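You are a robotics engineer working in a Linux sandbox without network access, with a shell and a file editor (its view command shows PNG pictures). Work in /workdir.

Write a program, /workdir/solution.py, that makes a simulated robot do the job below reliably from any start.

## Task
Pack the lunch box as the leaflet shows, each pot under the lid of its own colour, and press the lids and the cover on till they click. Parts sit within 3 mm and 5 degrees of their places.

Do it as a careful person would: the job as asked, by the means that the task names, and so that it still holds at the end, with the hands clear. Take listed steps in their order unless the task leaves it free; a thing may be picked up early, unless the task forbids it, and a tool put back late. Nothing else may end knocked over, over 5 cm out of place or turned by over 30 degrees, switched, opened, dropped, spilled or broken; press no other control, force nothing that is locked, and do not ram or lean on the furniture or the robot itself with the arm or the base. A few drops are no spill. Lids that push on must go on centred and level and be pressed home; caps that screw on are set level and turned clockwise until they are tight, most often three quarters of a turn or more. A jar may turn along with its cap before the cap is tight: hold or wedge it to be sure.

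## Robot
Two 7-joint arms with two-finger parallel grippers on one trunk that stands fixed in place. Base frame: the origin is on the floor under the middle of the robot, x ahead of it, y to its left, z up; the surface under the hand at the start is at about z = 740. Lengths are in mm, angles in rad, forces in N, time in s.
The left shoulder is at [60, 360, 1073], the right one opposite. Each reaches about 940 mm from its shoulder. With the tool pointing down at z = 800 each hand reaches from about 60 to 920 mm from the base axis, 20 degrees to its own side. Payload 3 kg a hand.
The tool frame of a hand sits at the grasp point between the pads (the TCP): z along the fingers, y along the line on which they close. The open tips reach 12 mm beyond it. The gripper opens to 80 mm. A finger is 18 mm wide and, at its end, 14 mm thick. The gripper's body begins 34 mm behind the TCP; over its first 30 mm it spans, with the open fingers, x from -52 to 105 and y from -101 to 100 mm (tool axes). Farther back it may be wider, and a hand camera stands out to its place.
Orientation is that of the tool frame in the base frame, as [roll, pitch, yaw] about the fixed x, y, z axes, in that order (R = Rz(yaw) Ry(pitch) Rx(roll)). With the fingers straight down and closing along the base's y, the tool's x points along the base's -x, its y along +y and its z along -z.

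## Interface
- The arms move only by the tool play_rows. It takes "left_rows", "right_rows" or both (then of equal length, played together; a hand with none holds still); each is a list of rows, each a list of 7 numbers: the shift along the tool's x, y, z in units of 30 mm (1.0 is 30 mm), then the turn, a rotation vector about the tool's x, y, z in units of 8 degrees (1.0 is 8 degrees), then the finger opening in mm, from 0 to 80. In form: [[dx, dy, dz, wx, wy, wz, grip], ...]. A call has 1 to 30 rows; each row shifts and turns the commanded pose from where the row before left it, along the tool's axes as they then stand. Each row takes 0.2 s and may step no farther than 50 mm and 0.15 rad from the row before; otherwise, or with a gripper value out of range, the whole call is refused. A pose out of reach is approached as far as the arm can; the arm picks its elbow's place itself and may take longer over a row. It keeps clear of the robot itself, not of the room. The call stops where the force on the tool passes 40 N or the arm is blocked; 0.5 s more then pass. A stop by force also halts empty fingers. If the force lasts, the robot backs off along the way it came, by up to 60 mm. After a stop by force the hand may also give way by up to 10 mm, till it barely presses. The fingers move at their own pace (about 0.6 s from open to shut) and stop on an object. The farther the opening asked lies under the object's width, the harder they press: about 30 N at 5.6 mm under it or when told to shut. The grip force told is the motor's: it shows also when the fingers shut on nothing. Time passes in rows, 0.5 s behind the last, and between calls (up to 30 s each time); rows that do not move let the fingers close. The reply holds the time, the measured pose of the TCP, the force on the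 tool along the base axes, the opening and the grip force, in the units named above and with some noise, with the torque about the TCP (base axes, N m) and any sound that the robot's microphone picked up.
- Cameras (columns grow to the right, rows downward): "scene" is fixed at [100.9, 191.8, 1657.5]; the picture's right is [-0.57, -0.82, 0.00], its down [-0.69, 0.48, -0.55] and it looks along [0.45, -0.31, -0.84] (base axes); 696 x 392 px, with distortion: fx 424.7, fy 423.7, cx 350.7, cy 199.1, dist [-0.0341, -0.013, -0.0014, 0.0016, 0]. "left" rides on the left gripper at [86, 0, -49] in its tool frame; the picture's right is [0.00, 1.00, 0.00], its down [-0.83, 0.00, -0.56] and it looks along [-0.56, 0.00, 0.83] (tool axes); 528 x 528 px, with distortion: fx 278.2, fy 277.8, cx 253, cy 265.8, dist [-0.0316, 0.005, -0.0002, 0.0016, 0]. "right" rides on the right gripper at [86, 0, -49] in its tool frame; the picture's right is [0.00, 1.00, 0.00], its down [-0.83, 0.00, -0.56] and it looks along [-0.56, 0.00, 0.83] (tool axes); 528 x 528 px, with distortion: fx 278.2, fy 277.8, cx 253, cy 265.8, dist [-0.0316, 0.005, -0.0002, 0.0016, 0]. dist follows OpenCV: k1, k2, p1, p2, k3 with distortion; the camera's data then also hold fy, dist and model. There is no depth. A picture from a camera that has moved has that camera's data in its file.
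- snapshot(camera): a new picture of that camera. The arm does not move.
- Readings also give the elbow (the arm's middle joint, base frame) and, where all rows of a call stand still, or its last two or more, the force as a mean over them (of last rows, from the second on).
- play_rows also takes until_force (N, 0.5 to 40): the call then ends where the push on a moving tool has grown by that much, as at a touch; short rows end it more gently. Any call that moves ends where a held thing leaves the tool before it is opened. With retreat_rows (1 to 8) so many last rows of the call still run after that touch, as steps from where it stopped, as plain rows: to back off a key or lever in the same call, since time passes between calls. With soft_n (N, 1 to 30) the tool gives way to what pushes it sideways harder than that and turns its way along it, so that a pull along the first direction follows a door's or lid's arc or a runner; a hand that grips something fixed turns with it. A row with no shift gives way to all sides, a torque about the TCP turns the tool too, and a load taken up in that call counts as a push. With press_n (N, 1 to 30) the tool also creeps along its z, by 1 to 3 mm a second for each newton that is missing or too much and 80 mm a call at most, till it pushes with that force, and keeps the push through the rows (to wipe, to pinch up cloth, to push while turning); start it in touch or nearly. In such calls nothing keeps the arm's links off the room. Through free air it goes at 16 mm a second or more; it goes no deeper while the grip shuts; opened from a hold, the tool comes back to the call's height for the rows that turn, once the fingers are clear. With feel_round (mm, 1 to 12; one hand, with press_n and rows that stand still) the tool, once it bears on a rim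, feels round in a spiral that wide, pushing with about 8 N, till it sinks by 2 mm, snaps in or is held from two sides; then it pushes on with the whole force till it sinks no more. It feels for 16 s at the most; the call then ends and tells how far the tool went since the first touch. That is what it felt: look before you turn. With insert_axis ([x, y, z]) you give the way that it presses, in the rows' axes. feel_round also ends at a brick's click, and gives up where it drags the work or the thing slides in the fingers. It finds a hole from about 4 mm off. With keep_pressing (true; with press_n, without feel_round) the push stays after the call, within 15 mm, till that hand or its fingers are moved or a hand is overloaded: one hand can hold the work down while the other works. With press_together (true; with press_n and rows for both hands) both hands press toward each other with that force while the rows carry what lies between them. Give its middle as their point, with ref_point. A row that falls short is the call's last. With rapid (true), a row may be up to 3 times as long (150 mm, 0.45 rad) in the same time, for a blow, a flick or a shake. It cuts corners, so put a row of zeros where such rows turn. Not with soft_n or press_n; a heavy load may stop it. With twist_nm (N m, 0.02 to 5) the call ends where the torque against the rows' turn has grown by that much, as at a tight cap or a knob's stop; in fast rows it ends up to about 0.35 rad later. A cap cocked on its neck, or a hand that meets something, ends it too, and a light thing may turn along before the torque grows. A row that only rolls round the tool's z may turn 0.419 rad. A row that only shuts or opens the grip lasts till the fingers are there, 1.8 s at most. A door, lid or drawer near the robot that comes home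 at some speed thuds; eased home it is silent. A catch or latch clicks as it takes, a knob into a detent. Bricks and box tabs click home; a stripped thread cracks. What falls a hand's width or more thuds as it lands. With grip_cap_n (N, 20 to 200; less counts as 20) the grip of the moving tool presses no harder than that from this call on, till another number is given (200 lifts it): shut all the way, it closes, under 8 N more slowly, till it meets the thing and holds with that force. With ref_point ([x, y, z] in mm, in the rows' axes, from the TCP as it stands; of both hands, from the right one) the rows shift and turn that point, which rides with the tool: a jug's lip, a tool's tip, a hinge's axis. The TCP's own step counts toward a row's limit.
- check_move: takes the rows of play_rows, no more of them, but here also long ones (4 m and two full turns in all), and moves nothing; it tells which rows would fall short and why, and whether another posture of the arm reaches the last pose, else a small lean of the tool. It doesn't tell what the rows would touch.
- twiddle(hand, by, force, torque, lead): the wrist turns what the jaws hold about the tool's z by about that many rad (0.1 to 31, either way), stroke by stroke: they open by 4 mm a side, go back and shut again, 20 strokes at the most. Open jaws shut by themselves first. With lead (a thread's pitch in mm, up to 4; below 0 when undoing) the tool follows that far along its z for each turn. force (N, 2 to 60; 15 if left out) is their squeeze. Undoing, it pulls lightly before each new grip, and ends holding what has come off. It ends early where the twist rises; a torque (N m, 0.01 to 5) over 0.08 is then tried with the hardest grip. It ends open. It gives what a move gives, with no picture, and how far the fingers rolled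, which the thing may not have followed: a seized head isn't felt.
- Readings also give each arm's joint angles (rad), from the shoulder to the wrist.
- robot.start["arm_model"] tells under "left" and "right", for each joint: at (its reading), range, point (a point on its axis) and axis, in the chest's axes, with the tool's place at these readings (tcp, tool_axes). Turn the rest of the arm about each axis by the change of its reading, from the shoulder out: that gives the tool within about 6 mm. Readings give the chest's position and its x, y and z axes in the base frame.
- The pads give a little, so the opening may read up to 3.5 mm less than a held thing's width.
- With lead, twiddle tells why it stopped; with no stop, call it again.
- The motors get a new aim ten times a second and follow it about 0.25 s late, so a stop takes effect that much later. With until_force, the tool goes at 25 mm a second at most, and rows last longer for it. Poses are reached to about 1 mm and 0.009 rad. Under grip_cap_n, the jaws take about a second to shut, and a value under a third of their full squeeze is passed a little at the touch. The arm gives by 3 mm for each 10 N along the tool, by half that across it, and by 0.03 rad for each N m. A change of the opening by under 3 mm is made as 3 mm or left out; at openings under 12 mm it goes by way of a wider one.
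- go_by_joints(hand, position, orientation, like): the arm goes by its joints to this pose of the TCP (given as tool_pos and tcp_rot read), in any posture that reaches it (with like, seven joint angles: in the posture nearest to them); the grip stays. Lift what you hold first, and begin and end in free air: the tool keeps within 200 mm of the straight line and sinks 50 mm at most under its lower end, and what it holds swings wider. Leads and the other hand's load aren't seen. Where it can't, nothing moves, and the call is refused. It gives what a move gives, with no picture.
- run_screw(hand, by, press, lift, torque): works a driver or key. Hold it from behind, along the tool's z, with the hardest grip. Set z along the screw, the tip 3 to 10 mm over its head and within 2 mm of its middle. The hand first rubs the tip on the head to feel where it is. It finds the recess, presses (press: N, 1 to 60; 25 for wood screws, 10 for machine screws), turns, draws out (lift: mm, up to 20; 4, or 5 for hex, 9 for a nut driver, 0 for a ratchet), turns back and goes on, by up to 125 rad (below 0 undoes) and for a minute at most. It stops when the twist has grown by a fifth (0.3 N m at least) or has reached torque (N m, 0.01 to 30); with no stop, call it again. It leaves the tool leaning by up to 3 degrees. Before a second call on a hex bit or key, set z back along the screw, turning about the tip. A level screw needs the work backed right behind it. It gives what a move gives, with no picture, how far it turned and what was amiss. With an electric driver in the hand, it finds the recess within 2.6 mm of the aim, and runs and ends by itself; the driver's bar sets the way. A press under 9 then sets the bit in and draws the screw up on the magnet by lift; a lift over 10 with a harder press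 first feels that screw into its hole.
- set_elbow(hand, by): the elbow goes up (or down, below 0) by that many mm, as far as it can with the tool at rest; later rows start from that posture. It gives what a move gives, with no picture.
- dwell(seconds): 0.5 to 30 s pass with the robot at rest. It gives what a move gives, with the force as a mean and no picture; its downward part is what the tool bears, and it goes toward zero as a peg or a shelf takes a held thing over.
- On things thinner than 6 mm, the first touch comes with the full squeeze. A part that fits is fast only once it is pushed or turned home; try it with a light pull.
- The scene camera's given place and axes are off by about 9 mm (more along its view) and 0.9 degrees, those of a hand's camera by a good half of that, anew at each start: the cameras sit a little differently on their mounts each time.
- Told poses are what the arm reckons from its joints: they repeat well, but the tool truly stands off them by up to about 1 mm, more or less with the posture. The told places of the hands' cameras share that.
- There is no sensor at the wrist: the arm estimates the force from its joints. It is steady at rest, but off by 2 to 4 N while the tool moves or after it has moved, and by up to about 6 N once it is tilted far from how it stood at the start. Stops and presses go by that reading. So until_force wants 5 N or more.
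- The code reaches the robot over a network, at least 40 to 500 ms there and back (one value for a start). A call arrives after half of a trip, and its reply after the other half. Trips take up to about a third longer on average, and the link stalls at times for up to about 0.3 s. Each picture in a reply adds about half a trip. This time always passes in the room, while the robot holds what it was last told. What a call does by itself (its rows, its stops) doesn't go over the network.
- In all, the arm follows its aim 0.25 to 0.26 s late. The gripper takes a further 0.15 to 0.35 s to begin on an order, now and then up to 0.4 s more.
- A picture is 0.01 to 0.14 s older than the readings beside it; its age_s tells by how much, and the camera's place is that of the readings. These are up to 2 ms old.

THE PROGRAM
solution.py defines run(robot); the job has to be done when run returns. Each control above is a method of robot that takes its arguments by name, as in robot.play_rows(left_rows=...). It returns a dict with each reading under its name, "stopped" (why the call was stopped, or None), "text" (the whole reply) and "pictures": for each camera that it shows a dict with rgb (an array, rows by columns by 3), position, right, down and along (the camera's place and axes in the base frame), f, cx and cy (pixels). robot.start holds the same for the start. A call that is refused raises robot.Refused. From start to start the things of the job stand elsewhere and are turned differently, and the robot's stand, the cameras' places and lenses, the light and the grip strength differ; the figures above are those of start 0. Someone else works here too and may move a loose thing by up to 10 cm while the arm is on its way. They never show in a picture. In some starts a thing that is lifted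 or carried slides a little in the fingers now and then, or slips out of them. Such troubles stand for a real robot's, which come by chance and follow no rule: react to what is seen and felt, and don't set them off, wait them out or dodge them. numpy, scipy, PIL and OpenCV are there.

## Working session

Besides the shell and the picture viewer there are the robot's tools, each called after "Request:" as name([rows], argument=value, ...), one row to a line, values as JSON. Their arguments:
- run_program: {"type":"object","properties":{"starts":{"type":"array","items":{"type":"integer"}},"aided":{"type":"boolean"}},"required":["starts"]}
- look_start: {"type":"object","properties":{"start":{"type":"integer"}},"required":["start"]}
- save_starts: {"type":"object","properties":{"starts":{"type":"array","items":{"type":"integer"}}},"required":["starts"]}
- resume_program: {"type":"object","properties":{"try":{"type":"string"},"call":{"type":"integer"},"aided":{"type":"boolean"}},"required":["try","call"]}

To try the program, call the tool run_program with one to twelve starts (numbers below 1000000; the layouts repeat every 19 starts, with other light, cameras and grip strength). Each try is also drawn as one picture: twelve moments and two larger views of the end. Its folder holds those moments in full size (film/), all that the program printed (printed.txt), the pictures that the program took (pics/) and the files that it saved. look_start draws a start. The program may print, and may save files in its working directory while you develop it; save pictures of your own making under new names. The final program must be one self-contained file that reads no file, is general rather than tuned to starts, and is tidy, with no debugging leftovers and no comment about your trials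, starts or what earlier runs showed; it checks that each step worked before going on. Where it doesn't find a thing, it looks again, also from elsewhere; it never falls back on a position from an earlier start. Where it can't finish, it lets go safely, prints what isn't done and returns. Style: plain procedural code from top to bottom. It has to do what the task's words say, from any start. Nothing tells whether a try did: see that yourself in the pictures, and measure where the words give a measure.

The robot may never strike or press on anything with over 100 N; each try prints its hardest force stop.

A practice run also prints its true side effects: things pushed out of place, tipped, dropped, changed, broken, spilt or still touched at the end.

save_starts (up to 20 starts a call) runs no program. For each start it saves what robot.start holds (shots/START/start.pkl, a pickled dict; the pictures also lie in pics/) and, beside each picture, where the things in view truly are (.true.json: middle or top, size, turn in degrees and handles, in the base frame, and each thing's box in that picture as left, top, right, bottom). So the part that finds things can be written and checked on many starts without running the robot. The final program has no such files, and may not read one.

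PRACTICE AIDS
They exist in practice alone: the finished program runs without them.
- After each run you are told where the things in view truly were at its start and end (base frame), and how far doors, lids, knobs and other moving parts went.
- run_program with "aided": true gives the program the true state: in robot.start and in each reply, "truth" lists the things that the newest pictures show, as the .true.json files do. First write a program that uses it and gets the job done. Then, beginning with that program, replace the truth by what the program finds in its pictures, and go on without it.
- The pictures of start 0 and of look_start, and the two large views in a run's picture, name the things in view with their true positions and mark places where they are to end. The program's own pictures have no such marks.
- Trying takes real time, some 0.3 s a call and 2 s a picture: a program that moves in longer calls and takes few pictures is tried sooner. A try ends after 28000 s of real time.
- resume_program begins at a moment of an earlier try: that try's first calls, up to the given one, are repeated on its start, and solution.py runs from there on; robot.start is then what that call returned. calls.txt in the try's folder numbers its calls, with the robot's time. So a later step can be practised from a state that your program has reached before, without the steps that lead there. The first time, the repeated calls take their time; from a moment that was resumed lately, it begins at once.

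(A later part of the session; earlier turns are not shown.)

```bash
cd /workdir && cat src/1_head.py src/2_*.py
```

```text
"""Pack the lunch box as its leaflet shows: dividers, pots, lids, ice pack, spoon, cover.

Lengths are in mm and angles in degrees.  A pose is a 4 x 4 matrix in the base frame.  A thing's own frame
sits in the middle of its underside, with x along its length.
"""
from contextlib import suppress
from functools import lru_cache
from itertools import product
from types import SimpleNamespace

import cv2
import numpy as np
from scipy.optimize import least_squares
from scipy.spatial import ConvexHull
from scipy.spatial.transform import Rotation

TABLE = 740.0
HANDS = ("right", "left")
OTHER = {"right": "left", "left": "right"}
SHOULDER = {"right": np.array([60.0, -360.0, 1073.0]), "left": np.array([60.0, 360.0, 1073.0])}
WRIST_TURN = {"right": (-108.0, 198.0), "left": (-198.0, 108.0)}   # hand's yaw against the arm's bearing
PARKED = {"right": (380.0, -600.0), "left": (380.0, 560.0)}
HIGH = 1020.0                                                       # above everything on the table
TIP, PALM = 12.0, -34.0                                             # along the tool, from the grasp point
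UP = np.array([0.0, 0.0, 1.0])
COLOURS = ("red", "yellow", "green", "blue")

W = SimpleNamespace()                                               # all that is known about robot and table


class Trouble(Exception):
    """A step that cannot be carried through."""


class Slipped(Exception):
    """The held thing has left the fingers."""


# ---------------------------------------------------------------- poses and solids

def frame(x=0.0, y=0.0, z=0.0, yaw=0.0, pitch=0.0, roll=0.0):
    T = np.eye(4)
    T[:3, :3] = Rotation.from_euler("xyz", [roll, pitch, yaw], degrees=True).as_matrix()
    T[:3, 3] = x, y, z
    return T


def hand_pose(x, y, z, yaw, lean=0.0):
    """Fingers down; the camera looks along the yaw, and a positive lean makes it look more steeply down."""
    return frame(x, y, z, yaw) @ frame(pitch=180.0 + lean)


def shifted(T, dx=0.0, dy=0.0, dz=0.0):
    return frame(dx, dy, dz) @ T


def at_height(T, z):
    return shifted(T, dz=z - T[2, 3])


def apply(T, points):
    return np.asarray(points, float) @ T[:3, :3].T + T[:3, 3]


def inverse(T):
    return np.linalg.inv(T)


def wrap(angle, period=360.0):
    return (angle + period / 2) % period - period / 2


def heading(T):
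    return np.degrees(np.arctan2(-T[0, 1], T[1, 1]))


def tilt(T):
    """How far a thing is from upright."""
    return np.degrees(np.arccos(np.clip(T[2, 2], -1, 1)))


def slant(T):
    """How far a tool is from pointing straight down."""
    return 180 - tilt(T)


def leaning(T):
    """Whether a thing rests on none of its faces."""
    return abs(T[2, :3]).max() < np.cos(np.radians(4))


def swung(T, axis, towards):
    """The pose, turned about its origin the shortest way till an axis points in a direction."""
    normal = np.cross(axis, towards)
    angle = np.arctan2(np.linalg.norm(normal), axis @ towards)
    turn = np.eye(4)
    turn[:3, :3] = Rotation.from_rotvec(normal / (np.linalg.norm(normal) + 1e-12) * angle).as_matrix()
    return frame(*T[:3, 3]) @ turn @ frame(*-T[:3, 3]) @ T


def plumb(T):
    return swung(T, T[:3, 2], -UP)


def gap(A, B):
    return np.linalg.norm(A[:2, 3] - B[:2, 3])


def solid(points):
    points = np.asarray(points, float)
    return SimpleNamespace(points=points, faces=np.unique(ConvexHull(points).equations.round(6), axis=0))


def block(xs, ys, zs):
    return solid([(x, y, z) for x in xs for y in ys for z in zs])


def rounded(length, width, radius, levels, x=0.0):
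    """A block with round corners; levels are pairs of a height and of how far the side is set in there."""
    points = []
    for z, inset in levels:
        for k, (sx, sy) in enumerate(((1, 1), (-1, 1), (-1, -1), (1, -1))):
            for a in np.radians(np.linspace(0, 90, 4) + 90 * k):
                r = max(radius - inset, 0.1)
                points.append((x + sx * (length / 2 - inset - r) + r * np.cos(a),
                               sy * (width / 2 - inset - r) + r * np.sin(a), z))
    return solid(points)


def turned(levels, x=0.0, oval=1.0):
    """A round body; levels are pairs of a height and a radius."""
    angles = np.radians(np.arange(0, 360, 9))
    return solid([(x + oval * r * np.cos(a), r * np.sin(a), z) for z, r in levels for a in angles])


# ---------------------------------------------------------------- the kit and the leaflet's plan

def part(colour, outline, size, seat=None, hold=None, way_in=None, rest=0.0, period=180.0, body=None, marks=()):
    """outline: the solids of that colour; seat: the place in the box; rest: how high above the table it waits;
    period: the turn after which it looks the same (0 for round things); marks: what tells its way up."""
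    body = body or outline
    return SimpleNamespace(colour=colour, outline=outline, body=body, size=size, seat=seat, hold=hold,
                           way_in=way_in, rest=rest, period=period, marks=marks,
                           corners=np.concatenate([shape.points for shape in body]))


def pinch(width, tips, slack, x=0.0):
    """The width between the pads, the height of their tips on the thing and how much they open to let it go."""
    return SimpleNamespace(width=width, tips=tips, slack=slack, x=x)


def fitting(entry, stop, short, room):
    """Heights in the box of a thing's underside: where it may first touch and where it is let go.
    short: how far above that it still counts as in; room: its play to the sides."""
    return SimpleNamespace(entry=entry, stop=stop, short=short, room=room)


def slot(z):
    """Lines across a divider's slot, each with the direction in which it faces."""
    return [(np.linspace((-9, 0, z + dz), (9, 0, z + dz), 24), (0, side, 0)) for dz in (-3, 0, 3) for side in (-1, 1)]


def hollow(z):
    """Lines across the edges of the ice pack's hollow."""
    return [(np.linspace((x, 0, z), (x, y, z), 24), (0, 0, 1)) for x in (-30, 0, 30) for y in (-20, 20)]


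def spokes(inner, outer, z, facing, x=0.0, oval=1.0):
    """Lines across the food in a pot, or across the inner edge of a lid or of the spoon's bowl."""
    lines = [apply(frame(yaw=turn), np.linspace((inner, 0, z), (outer, 0, z), 24)) for turn in range(15, 360, 30)]
    return [(line * (oval, 1, 1) + (x, 0, 0), (0, 0, facing)) for line in lines]


FLOOR, RIM, FLANGE, CROSS, PARTITION, POCKET = 4.0, 26.0, 17.5, -26.4, 38.9, 65.4
CELLS = {"red": (-59.4, 31.0), "yellow": (6.6, 31.0), "green": (-59.4, -31.0), "blue": (6.6, -31.0)}
HANDLE = rounded(70, 14, 2.5, [(41, 0), (55.2, 0), (57, 1.8)])
KIT = {
    "box": part("teal", [block((-97, 97), (-66.5, 66.5), (15.5, FLANGE)),
                         rounded(187, 126, 5, [(2, 2), (4, 0), (24.8, 0), (RIM, 1.2)])], (194, 133, RIM), period=360.0,
                body=[block((-93.5, 93.5), (60, 63), (0, RIM)), block((-93.5, 93.5), (-63, -60), (0, RIM)),
                      block((90.5, 93.5), (-63, 63), (0, RIM)), block((-93.5, -90.5), (-63, 63), (0, RIM)),
                      block((37.6, 40.2), (-63, 63), (0, RIM)), block((-92, 92), (-62, 62), (0, FLOOR - 1))]),
    "rack": part("wood", [block((-72, 72), (-34, 34), (0, 12))], (144, 68, 12)),
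    "white divider": part("white", [block((-63.5, 63.5), (-2, 2), (0, 32))], (127, 4, 32), frame(CROSS, 0, FLOOR),
                          pinch(4, 18, 10), fitting(RIM, FLOOR, 12, 0.8), rest=4.0, marks=slot(25)),
    "orange divider": part("orange", [block((-59.5, 59.5), (-2, 2), (0, 32))], (119, 4, 32), frame(CROSS, 0, FLOOR, 90),
                           pinch(4, 18, 10, x=15), fitting(36, FLOOR, 12, 0.8), rest=4.0, marks=slot(7)),
}
for _colour in COLOURS:
    KIT[_colour + " pot"] = part(_colour, [turned([(0, 23.3), (1.3, 24.5), (40, 24.5), (42, 23.0)])], (49, 49, 42),
                                 frame(*CELLS[_colour], FLOOR), pinch(49, 33.5, 6), fitting(36, FLOOR, 12, 1.5),
                                 period=0.0, marks=spokes(-15, 15, 41, 1))
for _colour in COLOURS:
    KIT[_colour + " lid"] = part(_colour, [turned([(0, 27.8), (11, 27.8), (12, 26.9)])], (55.5, 55.5, 12),
                                 frame(*CELLS[_colour], FLOOR + 33), pinch(55.5, 2, 5), fitting(46, 40, 2.5, 1.2),
                                 period=0.0, marks=spokes(17, 25.5, 0, -1))
KIT["ice pack"] = part("ice", [rounded(116.4, 47.4, 4, [(0, 4), (1.2, 1.2), (4, 0), (30, 0), (32.8, 1.2), (34, 4)])],
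                       (116, 47, 34), frame(POCKET, 0, FLOOR, 90), pinch(47, 27, 3), fitting(RIM, 11, 6, 1.2),
                       marks=hollow(34))
KIT["spoon"] = part("white", [rounded(66, 12, 2, [(0, 1.2), (1.2, 0), (10.8, 0), (12, 1.2)], x=-16.5),
                              turned([(2.5, 8), (5, 11.5), (10, 14.5)], x=31.5, oval=1.3)], (100, 29, 12),
                    frame(POCKET, -0.5, FLOOR + 29, 90), pinch(12, 6.5, 6, x=-3), fitting(38, 32.5, 4, 1.2),
                    period=360.0, marks=spokes(9, 14.5, 10, 1, x=31.5, oval=1.3))
KIT["cover"] = part("teal", [HANDLE], (194, 133, 57), frame(0, 0, FLANGE), pinch(14, 44, 14),
                    fitting(RIM, 21, 2.5, 1.0), body=[HANDLE, block((-97, 97), (-66.5, 66.5), (0, 41))])
STEPS = [name for name, thing in KIT.items() if thing.hold]


def kind_of(name):
    return name.split()[-1]


def middle(name, T):
    """The middle of the coloured part of a thing."""
    points = np.concatenate([shape.points for shape in KIT[name].outline])
    return apply(T, (points.min(0) + points.max(0)) / 2)


def within(name, T, points):
    """Which of some points lie inside a thing at a pose."""
    points = apply(inverse(T), points)
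    return np.any([(points @ shape.faces[:, :3].T + shape.faces[:, 3]).max(1) < 0.3 for shape in KIT[name].body], 0)


@lru_cache(None)
def filling(name):
    """Points that fill a thing."""
    ends = zip(KIT[name].corners.min(0) + 1, KIT[name].corners.max(0) - 1)
    grid = np.array(list(product(*(np.linspace(low, high, int((high - low) / 6) + 2) for low, high in ends))))
    return grid[within(name, np.eye(4), grid)]


def lowest(name, T):
    return apply(T, KIT[name].corners)[:, 2].min()


def highest(name, T):
    return apply(T, KIT[name].corners)[:, 2].max()


def on_table(name, T):
    return shifted(T, dz=TABLE - lowest(name, T))


def squared(name, T):
    """The pose, turned about the thing's middle onto the nearest of its faces."""
    level = swung(T, max((sign * T[:3, k] for k in range(3) for sign in (1, -1)), key=lambda axis: axis[2]), UP)
    return shifted(level, *(middle(name, T) - middle(name, level)))
# ---------------------------------------------------------------- moving the arms

def measured(hand):
    """The tool's pose as last read, in the frame that the hand camera's places are told in."""
    T = np.eye(4)
    T[:3, :3] = Rotation.from_euler("xyz", W.reply[hand + "_tcp_rot"]).as_matrix()
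    T[:3, 3] = W.reply[hand + "_tool_pos"] - W.reading_offset[hand]
    return T


def opening(hand):
    return W.reply[hand + "_gripper_width"]


def stretch(hand, T):
    """How far the wrist is from the shoulder with the tool at this pose; the arm is straight at 719."""
    flange = T[:3, 3] - 207 * T[:3, 2] - SHOULDER[hand]
    outward = flange - T[:3, 2] * (flange @ T[:3, 2])
    return np.linalg.norm(flange - 88 * outward / np.linalg.norm(outward))


def bearing(hand, T):
    x, y = T[:2, 3] - SHOULDER[hand][:2]
    return np.degrees(np.arctan2(y, x))


def wrist_turn(hand, T):
    mean = np.mean(WRIST_TURN[hand])
    return mean + wrap(heading(T) - bearing(hand, T) - mean)


def in_reach(hand, T, longest=707.0):
    low, high = WRIST_TURN[hand]
    return 230 < stretch(hand, T) < longest and low + slant(T) / 3 < wrist_turn(hand, T) < high - slant(T) / 3


def drawn_in(hand, T, longest=698.0):
    """The pose, moved towards the shoulder as far as it takes to be within reach."""
    inward = SHOULDER[hand][:2] - T[:2, 3]
    while stretch(hand, T) > longest:
        T = shifted(T, *(inward / np.linalg.norm(inward)))
    return T


def between(hand, A, B, step=30.0):
    """Poses from A to B along a straight line; the hand turns the way round that its wrist allows."""
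    yaw = wrist_turn(hand, plumb(B)) + bearing(hand, B) - wrist_turn(hand, plumb(A)) - bearing(hand, A)
    lean = Rotation.from_matrix((frame(yaw=yaw) @ A)[:3, :3].T @ B[:3, :3]).as_rotvec()
    turn = abs(np.radians(yaw)) + np.linalg.norm(lean)
    count = max(1, int(np.ceil(max(np.linalg.norm(B[:3, 3] - A[:3, 3]) / step, turn / 0.14))))
    longest = max(700.0, stretch(hand, A), stretch(hand, B)) + 2
    poses = []
    for t in np.arange(1, count + 1) / count:
        T = frame(yaw=t * yaw) @ A
        T[:3, :3] = T[:3, :3] @ Rotation.from_rotvec(t * lean).as_matrix()
        T[:3, 3] = (1 - t) * A[:3, 3] + t * B[:3, 3]
        poses.append(drawn_in(hand, T, longest))
    return poses


def note_release():
    """Note that the held thing is out of the hand, and where it was last."""
    W.things[W.held.name], W.held = measured(W.held.hand) @ W.held.pose, None


def play(hand, poses, **options):
    """Lead the hand through the poses; tells whether it got through without a stop."""
    for first in range(0, len(poses), 30):
        rows = []
        for T in poses[first:first + 30]:
            step = inverse(W.aim[hand]) @ T
            turn = np.degrees(Rotation.from_matrix(step[:3, :3]).as_rotvec())
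            rows.append([float(v) for v in (*(step[:3, 3] / 30), *(turn / 8), W.grip[hand])])
            W.aim[hand] = T
        W.reply = W.robot.play_rows(**{hand + "_rows": rows}, **options)
        W.snapped |= "snap" in W.reply["text"] or "click" in W.reply["text"]
        stopped = W.reply["stopped"] or np.linalg.norm(measured(hand)[:3, 3] - W.aim[hand][:3, 3]) > 12
        if stopped:
            W.aim[hand] = measured(hand)
        if W.held and (opening(W.held.hand) < W.held.width - 3.5 or "left the tool" in str(W.reply["stopped"])):
            note_release()
            raise Slipped
        if stopped:
            return False
    return True


def move(hand, *targets, step=30.0, **options):
    poses = [W.aim[hand]]
    for T in targets:
        poses += between(hand, poses[-1], T, step)
    return play(hand, poses[1:] + poses[-1:], **options)


def lower(hand, z, force=7.0, step=3.0, along=UP):
    """Sink to a height, or till something bears the hand; tells whether it got there."""
    drop = measured(hand)[2, 3] - z
    drops = np.linspace(0, drop, max(1, int(np.ceil(drop / step))) + 1)[1:]
    return play(hand, [shifted(W.aim[hand], *-along * dz) for dz in drops], until_force=force)


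def rise(hand, by, step=8.0):
    return move(hand, shifted(W.aim[hand], dz=by), step=step)


def line_up(hand, goal, tolerance, point=np.eye(4), above=10.0):
    """Come down to a pose so that a point of the tool is off by no more than a tolerance; False at a touch.

    The joints stop a little off their aims each time, so the tool bobs up and down till it stops well.
    """
    aim, wanted = goal, goal @ point
    if not move(hand, shifted(aim, dz=above), step=8, until_force=8):
        return False
    for _ in range(10):
        if not play(hand, [shifted(aim, dz=dz) for dz in (4, 2, 0, 0)], until_force=8):
            return False
        reached = measured(hand) @ point
        shift, turn = wanted[:2, 3] - reached[:2, 3], wrap(heading(wanted) - heading(reached))
        if np.linalg.norm(shift) < tolerance and abs(turn) < 0.8 * tolerance:
            break
        aim = frame(*(wanted[:2, 3] + 0.6 * shift), 0, 0.6 * turn) @ frame(*-wanted[:2, 3]) @ aim
    return True


def set_grip(hand, width):
    W.grip[hand] = float(np.clip(width, 0, 80))
    play(hand, [W.aim[hand]] * 3)


def park(hand):
    home = hand_pose(*PARKED[hand], HIGH, 0)
    if gap(W.aim[hand], home) > 20:
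        move(hand, drawn_in(hand, at_height(W.aim[hand], HIGH)), home)


def take_turn(hand):
    """One arm works at a time; the other one waits out of the way."""
    W.hand = hand
    park(OTHER[hand])
```

```bash
cd /workdir && cat src/3_*.py
```

```text
# ---------------------------------------------------------------- pictures

NOMINAL_MOUNT = frame(86.0, 0.0, -48.7, 90, 0, -34.2)                # the hand camera in the tool frame


def snapshot(hand):
    view = make_view(hand, W.robot.snapshot(camera=hand)["pictures"][hand], opening(hand))
    W.reading_offset[hand] += 0.5 * (measured(hand)[:3, 3] - view.tool[:3, 3])
    return view


def make_view(hand, picture, width):
    told = np.eye(4)
    u, _, v = np.linalg.svd(np.column_stack([picture["right"], picture["down"], picture["along"]]))
    told[:3, :3], told[:3, 3] = u @ v, picture["position"]
    lens = np.array([[picture["f"], 0, picture["cx"]], [0, picture.get("fy", picture["f"]), picture["cy"]], [0, 0, 1]])
    return SimpleNamespace(hand=hand, told=told, lens=lens, dist=np.array(picture.get("dist", [0.0] * 5), float),
                           rgb=picture["rgb"], tool=told @ inverse(NOMINAL_MOUNT), opening=width)


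def camera(view, mount=None):
    return view.told @ (W.mount[view.hand] if mount is None else mount)


def project(view, points, mount=None):
    """Pixels of points; those that are not ahead of the camera land far outside the picture."""
    q = apply(inverse(camera(view, mount)), points)
    ahead = np.maximum(q[..., 2], 0.6 * np.hypot(q[..., 0], q[..., 1]) + 1e-6)
    x, y = q[..., 0] / ahead, q[..., 1] / ahead
    k1, k2, p1, p2, k3 = view.dist
    r = x * x + y * y
    g = 1 + r * (k1 + r * (k2 + r * k3))
    return np.stack([view.lens[0, 0] * (x * g + 2 * p1 * x * y + p2 * (r + 2 * x * x)) + view.lens[0, 2],
                     view.lens[1, 1] * (y * g + p1 * (r + 2 * y * y) + 2 * p2 * x * y) + view.lens[1, 2]], -1)


def on_plane(view, pixels, z):
    flat = cv2.undistortPoints(np.array(pixels, float).reshape(-1, 1, 2), view.lens, view.dist)[:, 0]
    eye = camera(view)
    rays = np.column_stack([flat, np.ones(len(flat))]) @ eye[:3, :3].T
    return eye[:3, 3] + rays * ((z - eye[2, 3]) / np.minimum(rays[:, 2], -0.05))[:, None]


def square(size):
    return np.ones((size, size), np.uint8)


def band(x, low, high, soft):
    return np.clip(np.minimum(x - low, high - x) / soft + 0.5, 0, 1)


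HUES = {"teal": (155, 31, 20, 0.1), "ice": (194, 18, 12, 0.12), "blue": (232, 26, 8, 0.22),   # hue, its spread and
        "green": (102, 32, 16, 0.4), "red": (0, 17, 8, 0.4), "yellow": (46, 13, 4, 0.63),     # blur, least saturation
        "orange": (20, 10, 4, 0.66)}


def likeness(view, rgb, colour):
    """How well pixels match a colour, from 0 to 1: one answer for each way in which that colour may show."""
    balanced = rgb.astype(np.float32) * W.balance[view.hand] / 255
    h, s, v = np.moveaxis(cv2.cvtColor(balanced, cv2.COLOR_RGB2HSV), -1, 0)
    pale = band(s, -1, 0.32, 0.1)
    if colour in ("white", "table"):
        wood = band(h, 24, 46, 2) * band(s, 0.36, 0.66, 0.02)
        mat = band(h, 60, 94, 6) * band(s, 0.17, 0.36, 0.04)
        white, bluish = pale * (1 - mat) * band(v, 0.4, 9, 0.1), band(h, 150, 260, 20) * band(s, 0.1, 9, 0.06)
        return [white, white * (1 - bluish)] if colour == "white" else [np.maximum(wood, mat) * (v > 0.15)]
    usual, spread, soft, faint = HUES[colour]
    hue = band(wrap(h - usual), -spread, spread, soft)
    if colour == "yellow":                                           # in glare it pales, but towards lemon
        s = s + 0.012 * (h - 44)
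    pure = hue * band(s, faint, 9, 0.1)
    if colour in ("yellow", "orange"):
        return [match * band(v, 0.14, 9, 0.06) for match in (pure, hue * band(s, faint - 0.12, 9, 0.1))]
    return [pure, np.maximum(hue, pale)] if colour in ("ice", "blue") else [pure]   # the wood's glow turns blue grey


def white_balance(views):
    """Gains that give the table's wood its usual hue."""
    pixels = np.concatenate([view.rgb[:330:4, ::4].reshape(-1, 3) for view in views]).astype(np.float32)
    h, s, _ = cv2.cvtColor(pixels[None] / 255, cv2.COLOR_RGB2HSV)[0].T
    wood = pixels[(h > 20) & (h < 50) & (s > 0.28) & (s < 0.65)]
    return np.array([1.225, 1.0, 0.662], np.float32) / np.median(wood / wood[:, 1:2], axis=0)


def sample(image, pixels):
    pixels = pixels.astype(np.float32)
    return cv2.remap(image, pixels[..., 0], pixels[..., 1], cv2.INTER_LINEAR)


def in_picture(view, pixels):
    rows, columns = view.rgb.shape[:2]
    return (pixels > 5).all(-1) & (pixels[..., 0] < columns - 6) & (pixels[..., 1] < rows - 50)


# ---------------------------------------------------------------- fitting the outlines of things

def fingers(width, margin=1.5):
    """The fingers as solids in the tool frame."""
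    solids = []
    for side in (1, -1):
        sections = ((TIP + margin, 0, 14), (-6, 0, 14), (-36, 0, 28))
        for pair in (sections[:2], sections[1:]):
            solids.append(solid([(x * (10 + margin), side * (width / 2 + y), z) for z, inner, outer in pair
                                 for x in (-1, 1) for y in (inner - margin, outer + margin)]))
    return solids


def crosses(eye, points, T, shape, far):
    """Whether the sight line to each point meets a convex solid before the share `far` of its length."""
    back = inverse(T)
    eye = apply(back, eye)
    start = shape.faces[:, :3] @ eye + shape.faces[:, 3]
    slope = (apply(back, points) - eye) @ shape.faces[:, :3].T
    t = -start / np.where(abs(slope) < 1e-9, 1e-9, slope)
    enter = np.where(slope < 0, t, 0).max(1)
    return enter < np.minimum(np.where(slope >= 0, t, np.inf).min(1), far)


def hidden(view, points, ignore=()):
    """Whether points lie behind the fingers or behind other things."""
    eye = camera(view)[:3, 3]
    screens = [(view.tool, shape) for shape in fingers(view.opening)]
    for name, T in W.things.items():
        if name not in ignore:
            screens += [(T, shape) for shape in KIT[name].body]
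    if W.held and W.held.hand == view.hand and W.held.name not in ignore:
        screens += [(view.tool @ W.held.pose, shape) for shape in KIT[W.held.name].body]
    return np.any([crosses(eye, points, T, shape, 0.99) for T, shape in screens], axis=0)


def visible_outline(view, name, T, spacing=3.0):
    """Points on the visible outline of a thing, in its own frame, and the way the outline runs there."""
    eye = camera(view)
    shapes = KIT[name].outline
    alike = [(W.things[other], shape) for other in W.packed for shape in KIT[other].outline
             if other != name and KIT[other].colour == KIT[name].colour]
    points, runs = [np.zeros((0, 3))], [np.zeros((0, 3))]
    for shape in shapes:
        q = apply(inverse(eye) @ T, shape.points)
        if q[:, 2].min() < 10:
            continue
        flat = view.lens[0, 0] * q[:, :2] / q[:, 2:]
        a = cv2.convexHull(flat.astype(np.float32), returnPoints=False)[:, 0]
        b = np.roll(a, -1)
        ends = np.concatenate([[0], np.cumsum(np.linalg.norm(flat[b] - flat[a], axis=1))])
        along = np.arange(spacing / 2, min(ends[-1], 6000), spacing)
        k = np.searchsorted(ends, along) - 1
        t = (along - ends[k]) / (ends[k + 1] - ends[k])
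        t = t * q[a[k], 2] / (t * q[a[k], 2] + (1 - t) * q[b[k], 2])
        side = shape.points[b[k]] - shape.points[a[k]]
        p = shape.points[a[k]] + side * t[:, None]
        keep = in_picture(view, project(view, apply(T, p)))
        if name in W.packed and name.endswith("pot"):                # its foot is lost in the dark of the box
            keep &= p[:, 2] > 30
        if KIT[name].rest and tilt(T) < 5:                           # and so is a divider's, there or in the rack
            keep &= apply(T, p)[:, 2] > TABLE + 16
        for pose, other in [(T, other) for other in shapes if other is not shape] + alike:
            keep &= ~crosses(eye[:3, 3], apply(T, p), pose, other, np.inf)
        points.append(p[keep])
        runs.append((side / np.linalg.norm(side, axis=1)[:, None])[keep])
    points, runs = np.concatenate(points), np.concatenate(runs)
    keep = ~hidden(view, apply(T, points), ignore=(name, name.replace("lid", "pot")))
    return points[keep], runs[keep]


def find_edges(view, name, T, reach):
    """Search across the expected outline for the place where the thing's colour ends."""
    points, runs = visible_outline(view, name, T)
    edges = SimpleNamespace(view=view, expected=len(points), points=points, pixels=np.zeros((0, 2)),
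                            normals=np.zeros((0, 2)))
    if not len(points):
        return edges
    pixels = project(view, apply(T, points))
    tangents = project(view, apply(T, points + 0.01 * runs)) - pixels
    tangents /= np.linalg.norm(tangents, axis=1)[:, None] + 1e-12
    normals = np.column_stack([tangents[:, 1], -tangents[:, 0]])
    offsets = np.arange(-reach - 4, reach + 4.1, 0.5)
    image = view.rgb.astype(np.float32)
    profile = np.mean([sample(image, (pixels + k * tangents)[:, None] + normals[:, None] * offsets[:, None])
                       for k in (-1, 0, 1)], axis=0)
    drop = np.max([np.maximum(match[:, :-10], match[:, 3:-7]) - np.minimum(match[:, 10:], match[:, 7:-3])
                   for match in likeness(view, profile, KIT[name].colour)], axis=0)
    drop = np.pad(drop, ((0, 0), (5, 5)))
    slope = np.pad(np.linalg.norm(profile[:, 2:] - profile[:, :-2], axis=2), ((0, 0), (1, 1)))
    peak = (slope >= np.roll(slope, 1, 1)) & (slope > np.roll(slope, -1, 1)) & (abs(offsets) <= reach)
    merit = peak * (drop > 0.4) * (slope > 5) * drop * np.sqrt(slope) * np.exp(-0.5 * (offsets / reach) ** 2)
    found = merit.max(1) > 0
    best = merit.argmax(1)[found]
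    before, top, after = (slope[found][np.arange(len(best)), best + k] for k in (-1, 0, 1))
    offset = offsets[best] + 0.25 * (before - after) / np.minimum(before - 2 * top + after, -1e-6)
    edges.points, edges.normals = points[found], normals[found]
    edges.pixels = pixels[found] + normals[found] * offset[:, None]
    return edges


def misfit(edges, T, mount=None):
    return ((project(edges.view, apply(T, edges.points), mount) - edges.pixels) * edges.normals).sum(1)


def support(views, name, T, tolerance=1.5):
    """The share of the expected outline that the pictures show, and the number of points expected."""
    shown = expected = 0
    for view in views:
        limit = tolerance * max(1.0, 140 / np.linalg.norm(middle(name, T) - camera(view)[:3, 3]))
        edges = find_edges(view, name, T, limit + 1)
        shown, expected = shown + (abs(misfit(edges, T)) < limit).sum(), expected + edges.expected
    return shown / max(expected, 1), expected


def belief(views, name, T):
    """How well the pictures bear out a pose; a few points count for less than many, and an occupied place for none."""
    points = apply(T, filling(name))
    if any(within(other, pose, points).mean() > 0.4 for other, pose in W.things.items()
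           if other != name and other not in W.packed):
        return 0.0
    share, expected = support(views, name, T, 2.0)
    return share * expected / (expected + 60)


SLIDING, FLOATING = ("x", "y", "yaw"), ("x", "y", "z", "yaw", "pitch", "roll")


def fit(views, name, T, reaches=(12, 6, 3, 2), free=SLIDING, about=None):
    """Move a pose, in the ways that are free, till the thing's outline lies on the edges in the pictures."""
    free = [way for way in free if way != "yaw" or KIT[name].period or tilt(T) > 5]
    for reach in reaches:
        found = [find_edges(view, name, T, reach) for view in views]
        pivot = frame(*middle(name, T)) if about is None else about
        if sum(len(edges.points) for edges in found) < 12:
            break

        def moved(x):
            return pivot @ frame(**dict(zip(free, x))) @ inverse(pivot) @ T

        def errors(x):
            pose = moved(x)
            return np.concatenate([misfit(edges, pose) + x[-1] for edges in found] + [0.1 * x[:-1], 4 * x[-1:]])

        T = moved(least_squares(errors, np.zeros(len(free) + 1), loss="cauchy", f_scale=reach / 4, xtol=1e-3,
                                ftol=1e-4).x)
    return T


# ---------------------------------------------------------------- finding things

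def paint(image, spots, value):
    cv2.fillConvexPoly(image, cv2.convexHull(np.round(spots).astype(np.int32)), float(value))


def patches(view, name):
    """The borders of the patches of a thing's colour, with and without other things that are alike or pale."""
    known, borders = np.zeros(view.rgb.shape[:2], np.uint8), {}
    for other, T in W.things.items():
        if other != name and (KIT[other].colour == KIT[name].colour or other in ("cover", "ice pack")):
            paint(known, project(view, apply(T, KIT[other].corners)), 1)
    for match in likeness(view, view.rgb, KIT[name].colour):
        for mask in (match > 0.5, (match > 0.5) & (cv2.dilate(known, square(5)) == 0)):
            mask = cv2.morphologyEx(mask.astype(np.uint8), cv2.MORPH_CLOSE, square(5))
            for border in cv2.findContours(mask, cv2.RETR_LIST, cv2.CHAIN_APPROX_SIMPLE)[0]:
                if cv2.arcLength(border, True) > 50:
                    borders[tuple(np.array(cv2.boundingRect(border)) // 3)] = border[:, 0].astype(float)
    return list(borders.values())


def footprint(view, border, level):
    """The middle, length, width and turn of a patch that lies at some height."""
    (x, y), (a, b), yaw = cv2.minAreaRect(on_plane(view, border, level)[:, :2].astype(np.float32))
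    return (x, y, a, b, yaw) if a > b else (x, y, b, a, yaw + 90)


def extent(name):
    return np.ptp(np.concatenate([shape.points for shape in KIT[name].outline]), axis=0)


def guesses(view, name):
    """Rough upright poses from the patches that have about the thing's size."""
    (length, width, height), z = extent(name), TABLE + KIT[name].rest
    for border in patches(view, name):
        x, y, a, b, yaw = footprint(view, border, middle(name, frame(z=z))[2])
        if 0.7 * length < a < 1.15 * length + 1.5 * height and 0.6 * width < b < 1.15 * width + 1.5 * height:
            for flip in ((0, 180) if name == "spoon" else (0,)):
                yield frame(x, y, z, yaw + flip)


def detect(views, name):
    """The pose of a thing upright on the table that the pictures bear out best, or None."""
    found, period = [], KIT[name].period or 1
    for view in views:
        for T in guesses(view, name):
            if not any(gap(T, old) < 5 and abs(wrap(heading(T) - heading(old), period)) < 5 for old in found):
                T = fit([view], name, T, (12, 6, 3))
                if support([view], name, T)[0] > 0.45:
                    found.append(fit(views, name, T, (5, 3)))
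    best = max(found, key=lambda T: belief(views, name, T), default=None)
    return best if found and belief(views, name, best) > 0.36 else None


# ---------------------------------------------------------------- finding things that have fallen

COMPASS = np.array([(np.cos(a), np.sin(a)) for a in np.radians(range(0, 360, 30))]).T


def sightings(views, name):
    """Sets of patches, one to a picture, whose sight lines meet, each with the point where they do."""
    size, found = np.linalg.norm(extent(name)), {}
    borders = [[border for border in patches(view, name)
                if 0.4 * size < footprint(view, border, TABLE + 25)[2] < 1.5 * size] for view in views]
    showing = [(view, seen, np.array([(border.min(0) + border.max(0)) / 2 for border in seen]))
               for view, seen in zip(views, borders) if seen]
    for view, _, pixels in showing:
        for pixel in pixels:
            line = np.concatenate([on_plane(view, pixel, TABLE + z) for z in range(0, 100, 4)])
            misses = [np.linalg.norm(project(other, line)[:, None] - others, axis=2) for other, _, others in showing]
            k = np.argmin(sum(np.minimum(miss.min(1), 25) for miss in misses))
            picks = tuple((i, miss[k].argmin()) for i, miss in enumerate(misses) if miss[k].min() < 25)
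            if len(picks) > 1:
                found[picks] = line[k], [(showing[i][0], showing[i][1][j]) for i, j in picks]
    return sorted(found.values(), key=lambda sighting: -len(sighting[1]))[:10]


def fallen_guesses(views, name):
    """Rough poses, any way up, in which the thing would fill its patches."""
    points, centred = np.concatenate([shape.points for shape in KIT[name].outline]), frame(*-middle(name, np.eye(4)))
    for point, patch_set in sightings(views, name):
        def errors(x, turn):
            placed = apply(frame(*(point + x[:3]), *x[3:]) @ turn, points)
            return np.concatenate([(project(view, placed) @ COMPASS).max(0) - (border @ COMPASS).max(0)
                                   for view, border in patch_set] + [0.02 * x])

        found = []
        for roll in {"cover": (0,), "spoon": (0, 90, 180, -90)}.get(name, (0, 45, 90, -45)):
            turn = min((frame(yaw=yaw, roll=roll) @ centred for yaw in range(0, 360, 15)),
                       key=lambda turn: abs(errors(np.zeros(6), turn)).sum())
            x = least_squares(errors, np.zeros(6), args=(turn,), loss="soft_l1", max_nfev=25).x
            found.append((abs(errors(x, turn)).mean(), frame(*(point + x[:3]), *x[3:]) @ turn))
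        least, kept = min(error for error, _ in found), []
        for error, T in found:
            if error < 2 * least + 1 and all(np.linalg.norm((T - old)[:3, 2]) > 0.2 for old in kept):
                kept.append(T)
        yield from kept


def settled(views, name, T):
    """A pose that is nearly square is made so, and then laid on the table if it nearly lies on it."""
    if leaning(T):
        return T
    T = squared(name, T)
    return fit(views, name, on_table(name, T), (4, 2)) if lowest(name, T) < TABLE + 2.5 else T


def locate(views, name, hints=()):
    """The pose of a thing that may lie anyhow, or None; standing as usual has the benefit of the doubt."""
    fitted = [fit(views, name, T, (10, 5, 3, 2), FLOATING) for T in (*hints, *fallen_guesses(views, name))]
    rated = [(belief(views, name, T), T) for T in fitted if TABLE - 12 < lowest(name, T) < TABLE + 80]
    rating, best = max(rated, key=lambda entry: entry[0], default=(0.0, None))
    upright = detect(views, name)
    if upright is not None and belief(views, name, upright) > rating - 0.08:
        return upright
    return settled(views, name, best) if rating > 0.36 else None


def mark_contrasts(views, name, T):
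    """How much the colour brightens along each of a thing's marks that a picture would show."""
    contrasts = []
    for view in views:
        image = cv2.GaussianBlur(view.rgb.astype(np.float32), (3, 3), 0)
        for line, facing in KIT[name].marks:
            points = apply(T, line)
            sight, pixels = camera(view)[:3, 3] - points[0], project(view, points)
            if (T[:3, :3] @ facing @ sight > 0.22 * np.linalg.norm(sight) and in_picture(view, pixels).all()
                    and not hidden(view, points, ignore=(name,)).any()):
                shades = sample(image, pixels[None])[0]
                gain = (shades - np.minimum.accumulate(shades)).max(0)
                contrasts.append(np.linalg.norm(gain) / (np.linalg.norm(shades.max(0)) + 15))
    return np.array(contrasts)


def right_way_up(views, name, T):
    """Of the two poses with the same outline, the one whose marks the pictures show."""
    poses = sorted((T, T @ frame(z=2 * middle(name, np.eye(4))[2], roll=180)), key=tilt)
    return max(poses, key=lambda pose: (np.minimum(mark_contrasts(views, name, pose), 0.25) - 0.11).sum())


# ---------------------------------------------------------------- calibrating the hand cameras

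def find_box(views):
    """The box as the best single picture shows it; a free height takes up the camera's error."""
    poses = [(view, fit([view], "box", T, (14, 8, 4, 2), FLOATING)) for view in views for T in guesses(view, "box")]
    rating, T = max(((belief([view], "box", T), T) for view, T in poses), key=lambda entry: entry[0], default=(0, None))
    return frame(*T[:2, 3], TABLE, heading(T)) if rating > 0.45 else None


def box_way_round(views, T):
    """Of the two ways the box may lie, the one that has its partition where the pictures show it."""
    def contrast(pose):
        total = 0.0
        for view in views:
            lines = np.array([[(PARTITION + dx, y, RIM) for y in range(-50, 51, 5)] for dx in (-3.5, 0, 3.5)])
            pixels = project(view, apply(pose, lines))
            if in_picture(view, pixels).all():
                before, top, after = np.median(sample(view.rgb, pixels)[..., 1], axis=1)
                total += abs(top - before) + abs(top - after)
        return total
    return max((T, T @ frame(yaw=180)), key=contrast)


def fit_mount(hand, found, T, scale, turning):
    """Fit the camera's seat on the hand, its shift alone or its turn too, together with the box's pose."""
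    def changed(x):
        return W.mount[hand] @ frame(*x[:3], *(turning * x[3:6])), T @ frame(x[6], x[7], turning * x[8], x[9])

    def errors(x):
        mount, pose = changed(x)
        return np.concatenate([misfit(edges, pose, mount) + x[10] for edges in found]
                              + [0.1 * x[:3], x[3:6], 4 * x[8:9], 4 * x[10:]])

    x = least_squares(errors, np.zeros(11), loss="soft_l1", f_scale=scale, xtol=1e-4, ftol=1e-5).x
    W.mount[hand], pose = changed(x)
    return pose


def calibrate(hand, far, close, box):
    """Calibrate a hand camera on the box; tells whether the close views agree.

    The last word on the camera's place goes to the views with the fingers straight down, as they are at work.
    """
    W.mount[hand] = np.eye(4)
    loose = [find_edges(view, "box", fit([view], "box", box, (26, 14, 6), FLOATING), 4) for view in close]
    box = fit_mount(hand, loose, box, 2.0, turning=True)
    for reach in (8, 4, 2, 2):
        box = fit_mount(hand, [find_edges(view, "box", box, reach) for view in far + close], box, reach / 6, True)
    box = at_height(box, TABLE)
    for reach in (3, 2):
        found = [find_edges(view, "box", box, reach) for view in close if slant(view.tool) < 5]
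        box = fit_mount(hand, found, box, reach / 6, turning=False)
    W.things["box"] = box
    return all(support([view], "box", box, 2.5)[0] > 0.6 for view in close)
```

```bash
cd /workdir && cat src/4_*.py src/5_*.py
```

```text
# ---------------------------------------------------------------- room for the hand

CELL, CORNER, TALL = 6.0, np.array([150.0, -850.0]), 250.0
GRID = CORNER + CELL * np.moveaxis(np.mgrid[:170, :250], 0, -1)


def map_clutter(views):
    """How high other things may stand: space is free where a picture sees the table or the kit through it."""
    masks = []
    for view in views:
        table = (likeness(view, cv2.GaussianBlur(view.rgb, (3, 3), 0), "table")[0] > 0.5).astype(np.uint8)
        kit = np.zeros_like(table)
        for name, T in W.things.items():
            corners = np.concatenate([shape.points for shape in KIT[name].body + KIT[name].outline])
            paint(kit, project(view, apply(T, corners)), 1)
        _, labels, stats, _ = cv2.connectedComponentsWithStats(table | cv2.dilate(kit, square(9)), connectivity=4)
        clear = ((labels > 0) & (stats[labels, cv2.CC_STAT_AREA] > 5000)).astype(np.uint8)
        masks.append(cv2.erode(cv2.dilate(clear, square(5)), square(9)))
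    heights = np.zeros(GRID.shape[:2], np.float32)
    standing = np.ones(heights.shape, bool)
    for z in range(0, 120, 8):
        points = np.column_stack([GRID[standing], np.full(standing.sum(), TABLE + z)])
        seen, free = np.zeros((2, len(points)), bool)
        for view, mask in zip(views, masks):
            pixels = project(view, points)
            inside = in_picture(view, pixels)
            columns, rows = pixels[inside].round().astype(int).T
            free[inside] |= mask[rows, columns] > 0
            seen |= inside & ~hidden(view, points, ignore=KIT)
        standing[standing] = seen & ~free
        heights[standing] = z + 8
    heights[heights > 110] = TALL
    x = GRID[..., 0]
    front = np.where((heights == TALL) & (x > 740), x, 2000).min(0)  # at the back stand leaflets, leaning away
    front = cv2.erode(front[None], np.ones((1, 21), np.uint8))
    slope = np.where((front > 770) & (x >= front), (x - front + CELL) / np.tan(np.radians(23)), TALL)
    return np.minimum(heights, slope).astype(np.float32)


def height_map(ignore=()):
    """The heights of the clutter and of the kit above the table, with a margin all round."""
    heights = W.clutter.copy()
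    for name, T in W.things.items():
        for shape in KIT[name].body if name not in ignore else ():
            layer, points = np.zeros_like(heights), apply(T, shape.points)
            paint(layer, ((points[:, :2] - CORNER) / CELL)[:, ::-1], points[:, 2].max() - TABLE)
            heights = np.maximum(heights, layer)
    return cv2.dilate(heights, square(3))


def sheet(xs, ys, z):
    """Points that cover a rectangle."""
    spans = [np.linspace(low, high, int((high - low) / 9) + 2) for low, high in (xs, ys)]
    return np.array([(x, y, z) for x in spans[0] for y in spans[1]])


HAND_BODY = np.concatenate([sheet((-19, 19), (-101, 101), -36), sheet((-26, 26), (-101, 101), -70),
                            sheet((-31, 31), (-101, 101), -110), sheet((-46, 46), (-46, 46), -112),
                            sheet((-46, 46), (-46, 46), -170), sheet((-56, -32), (-14, 14), -46),
                            sheet((70, 108), (-14, 14), -50)])


@lru_cache(None)
def finger_points(width):
    """The tips and knuckles of the fingers in the tool frame."""
    finger = np.concatenate([sheet((-9, 9), (0, 14), TIP), sheet((-10, 10), (10, 27), -20)]) + (0, width / 2, 0)
    return np.concatenate([finger, finger * (1, -1, 1)])


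def headroom(heights, points):
    """For each point, how far it is above what stands there; a bare table leaves all the room needed."""
    rows, columns = np.clip(((points[:, :2] - CORNER) / CELL).round().astype(int), 0, np.array(heights.shape) - 1).T
    below = heights[rows, columns]
    return np.where(below > 0, points[:, 2] - TABLE - below, 999.0)


def awkwardness(hand, T, width, maps):
    """How much speaks against working with the tool at this pose; with no width the fingers are sure of room."""
    body = apply(T, HAND_BODY)
    if not in_reach(hand, T) or body[:, 2].min() < TABLE + 2:
        return np.inf
    cost = 0.05 * max(0, stretch(hand, T) - 640) + 0.01 * abs(wrist_turn(hand, T) - np.mean(WRIST_TURN[hand]))
    cost += 0.5 * slant(T) + 80 * sum(gap(T, old) < 15 and np.linalg.norm((T - old)[:3, :3]) < 0.5 for old in W.failed)
    for heights, weight in zip(maps, (1.0, 0.1)):
        cost += weight * 8 * np.clip(4 - headroom(heights, body).min(), 0, 25)
        if width:
            cost += weight * 6 * np.clip(3 - headroom(heights, apply(T, finger_points(width))).min(), 0, 10)
    return cost


def room_maps(name):
    heights = height_map(ignore=(name,))
    return heights, cv2.dilate(heights, square(5))


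def taken_up(name, points):
    """How many of some points lie inside the table, the clutter or the kit, but for the named thing."""
    inside = (points[:, 2] < TABLE - 1) | (headroom(W.clutter, points) < 0)
    for other, T in W.things.items():
        if other != name and np.linalg.norm(points - T[:3, 3], axis=1).min() < np.linalg.norm(KIT[other].size):
            inside |= within(other, T, points)
    return inside.sum()


def crowding(name, T, width=0.0, slack=0.0):
    """How much speaks against shutting the fingers at this pose, for what else is in their way."""
    finger = np.mgrid[-9:10:3, 14:-slack / 2:-2.5, TIP:-25:-4].reshape(3, -1).T
    finger[:, 1] += (width + slack) / 2 + np.maximum(0, finger[:, 1]) * np.maximum(0, -6 - finger[:, 2]) / 30
    return 20 * taken_up(name, apply(T, np.concatenate([finger, finger * (1, -1, 1)]))) ** 0.5


def clearance(hand, T, heights):
    """How far the hand and what it holds are above everything, with the tool at this pose."""
    points = [HAND_BODY, finger_points(W.grip[hand])]
    if W.held and W.held.hand == hand:
        length, width, _ = KIT[W.held.name].size
        underside = sheet((-length / 2, length / 2), (-width / 2, width / 2), 0)
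        points += [apply(W.held.pose, underside), apply(W.held.pose, KIT[W.held.name].corners)]
    return headroom(heights, apply(T, np.concatenate(points))).min()


def in_the_clear(hand, T):
    """The pose, brought within reach and raised above what stands near it."""
    lift = 12 - clearance(hand, drawn_in(hand, T), height_map())
    return drawn_in(hand, shifted(T, dz=np.clip(lift, 0, HIGH - T[2, 3])))


def travel(hand, target):
    """Up, across and down, no higher than it takes to clear everything; the last stretch may be felt along."""
    heights, start = height_map(), W.aim[hand]
    level = max(start[2, 3], target[2, 3])
    for T in between(hand, start, target, 12):
        level = max(level, min(HIGH, T[2, 3] + 22 - clearance(hand, T, np.maximum(heights, 35))))
    doubt = np.clip(8 - clearance(hand, target, heights), 0, level - target[2, 3])
    legs = [drawn_in(hand, at_height(T, level)) for T in (start, target)]
    legs.append(drawn_in(hand, shifted(target, dz=doubt)) if doubt else target)
    if not all(np.allclose(T, W.aim[hand], rtol=0, atol=1e-3) or move(hand, T) for T in legs):
        return False
    return not doubt or move(hand, target, step=5, until_force=9)
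# ---------------------------------------------------------------- looking round

SURVEY = {"left": ((540, 200, 25), (740, 400, 15), (760, 200, 15), (760, -30, 15)),          # x, y and lean
          "right": ((520, -700, 25), (540, -450, 25), (760, -450, 15), (760, -170, 15), (540, -130, 25))}
CLOSE = ((-90, 0), (-90, 28), (0, 0), (90, 0), (90, 28), (180, 0))                           # turn and lean
WIDE = ((-70, 12), (20, 12), (110, 12))


def survey(shift=(0, 0)):
    """Pictures of the whole table from above."""
    views = []
    for hand, spots in SURVEY.items():
        take_turn(hand)
        move(hand, drawn_in(hand, at_height(W.aim[hand], HIGH)))
        for x, y, lean in spots:
            move(hand, drawn_in(hand, hand_pose(x + shift[0], y + shift[1], HIGH, 0, lean)))
            views.append(snapshot(hand))
    return views


def circle(hand, T, height, stations):
    """Pictures of a place from several sides."""
    take_turn(hand)
    W.grip[hand], views = W.grip[hand] if W.held else 80.0, []
    for turn, lean in stations:
        yaw = bearing(hand, T) + (turn if hand == "right" else -turn)
        pose = frame(*T[:2, 3], TABLE + height, yaw) @ hand_pose(1.6 * lean, 0, -lean / 3, 0, lean)
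        travel(hand, in_the_clear(hand, pose))
        views.append(snapshot(hand))
    return views


def get_bearings():
    """Find the box, calibrate both hand cameras on it, then find the parts and map what else is there."""
    for shift in ((0, 0), (-50, 60), (30, -70), (-80, -40)):
        W.things = {}
        views = survey(shift)
        W.balance = {hand: white_balance([view for view in views if view.hand == hand]) for hand in HANDS}
        box = find_box(views)
        if box is None:
            continue
        W.things["box"] = box
        W.clutter = map_clutter(views)
        close = {hand: circle(hand, box, 120, CLOSE) for hand in HANDS}
        if all(calibrate(hand, [view for view in views if view.hand == hand], close[hand], box) for hand in HANDS):
            break
    else:
        raise Trouble("the box was not found")
    W.things["box"] = box_way_round(close["right"] + close["left"], W.things["box"])
    for name in sorted(STEPS, key=lambda name: KIT[name].colour == "white"):   # glints on the others look white too
        T = detect(views, name)
        if T is not None:
            W.things[name] = T
    dividers = [T for name, T in W.things.items() if KIT[name].rest]
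    if len(dividers) == 2:
        W.things["rack"] = frame(*np.mean(dividers, axis=0)[:2, 3], TABLE, heading(dividers[0]))
    W.clutter = map_clutter(views + close["right"] + close["left"])


def note(name, T):
    """Note a new pose of a thing; what is packed goes with the box."""
    if name == "box":
        T = min((T, T @ frame(yaw=180)), key=lambda pose: abs(wrap(heading(pose) - heading(W.things["box"]))))
        for other in W.packed:
            W.things[other] = T @ inverse(W.things["box"]) @ W.things[other]
    W.things[name] = T


def spot(view, name):
    """Correct a thing's pose from one picture; tells whether it is there."""
    T = fit([view], name, W.things[name])
    share, expected = support([view], name, T, 3.0)
    if share < 0.5 or expected < 30:
        return False
    note(name, T)
    return True


def examine(name, T):
    """The pose of a thing from close by and from all sides, or None if it is not there after all."""
    hand = min(HANDS, key=lambda hand: np.linalg.norm(T[:3, 3] - SHOULDER[hand]) + 150 * (hand == "left"))
    views = circle(hand, frame(*middle(name, T)), middle(name, T)[2] - TABLE + 100, CLOSE)
    T = locate(views, name, [T])
    return None if T is None else right_way_up(views, name, T)


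def search(name):
    """Find a thing that is not where it was: from above its old place, else all over the table."""
    old = W.things[name] if name == "box" else W.things.pop(name, None)
    for shift in (None, (0, 0), (-60, 70))[old is None:]:
        views = circle(W.hand, old, 220, WIDE) if shift is None else survey(shift)
        T = detect(views, name) if name == "box" else locate(views, name, [old] if shift is None else [])
        if T is not None and name != "box":
            T = examine(name, T)
        if T is not None:
            note(name, T)
            return
    raise Trouble(f"the {name} was not found")
```

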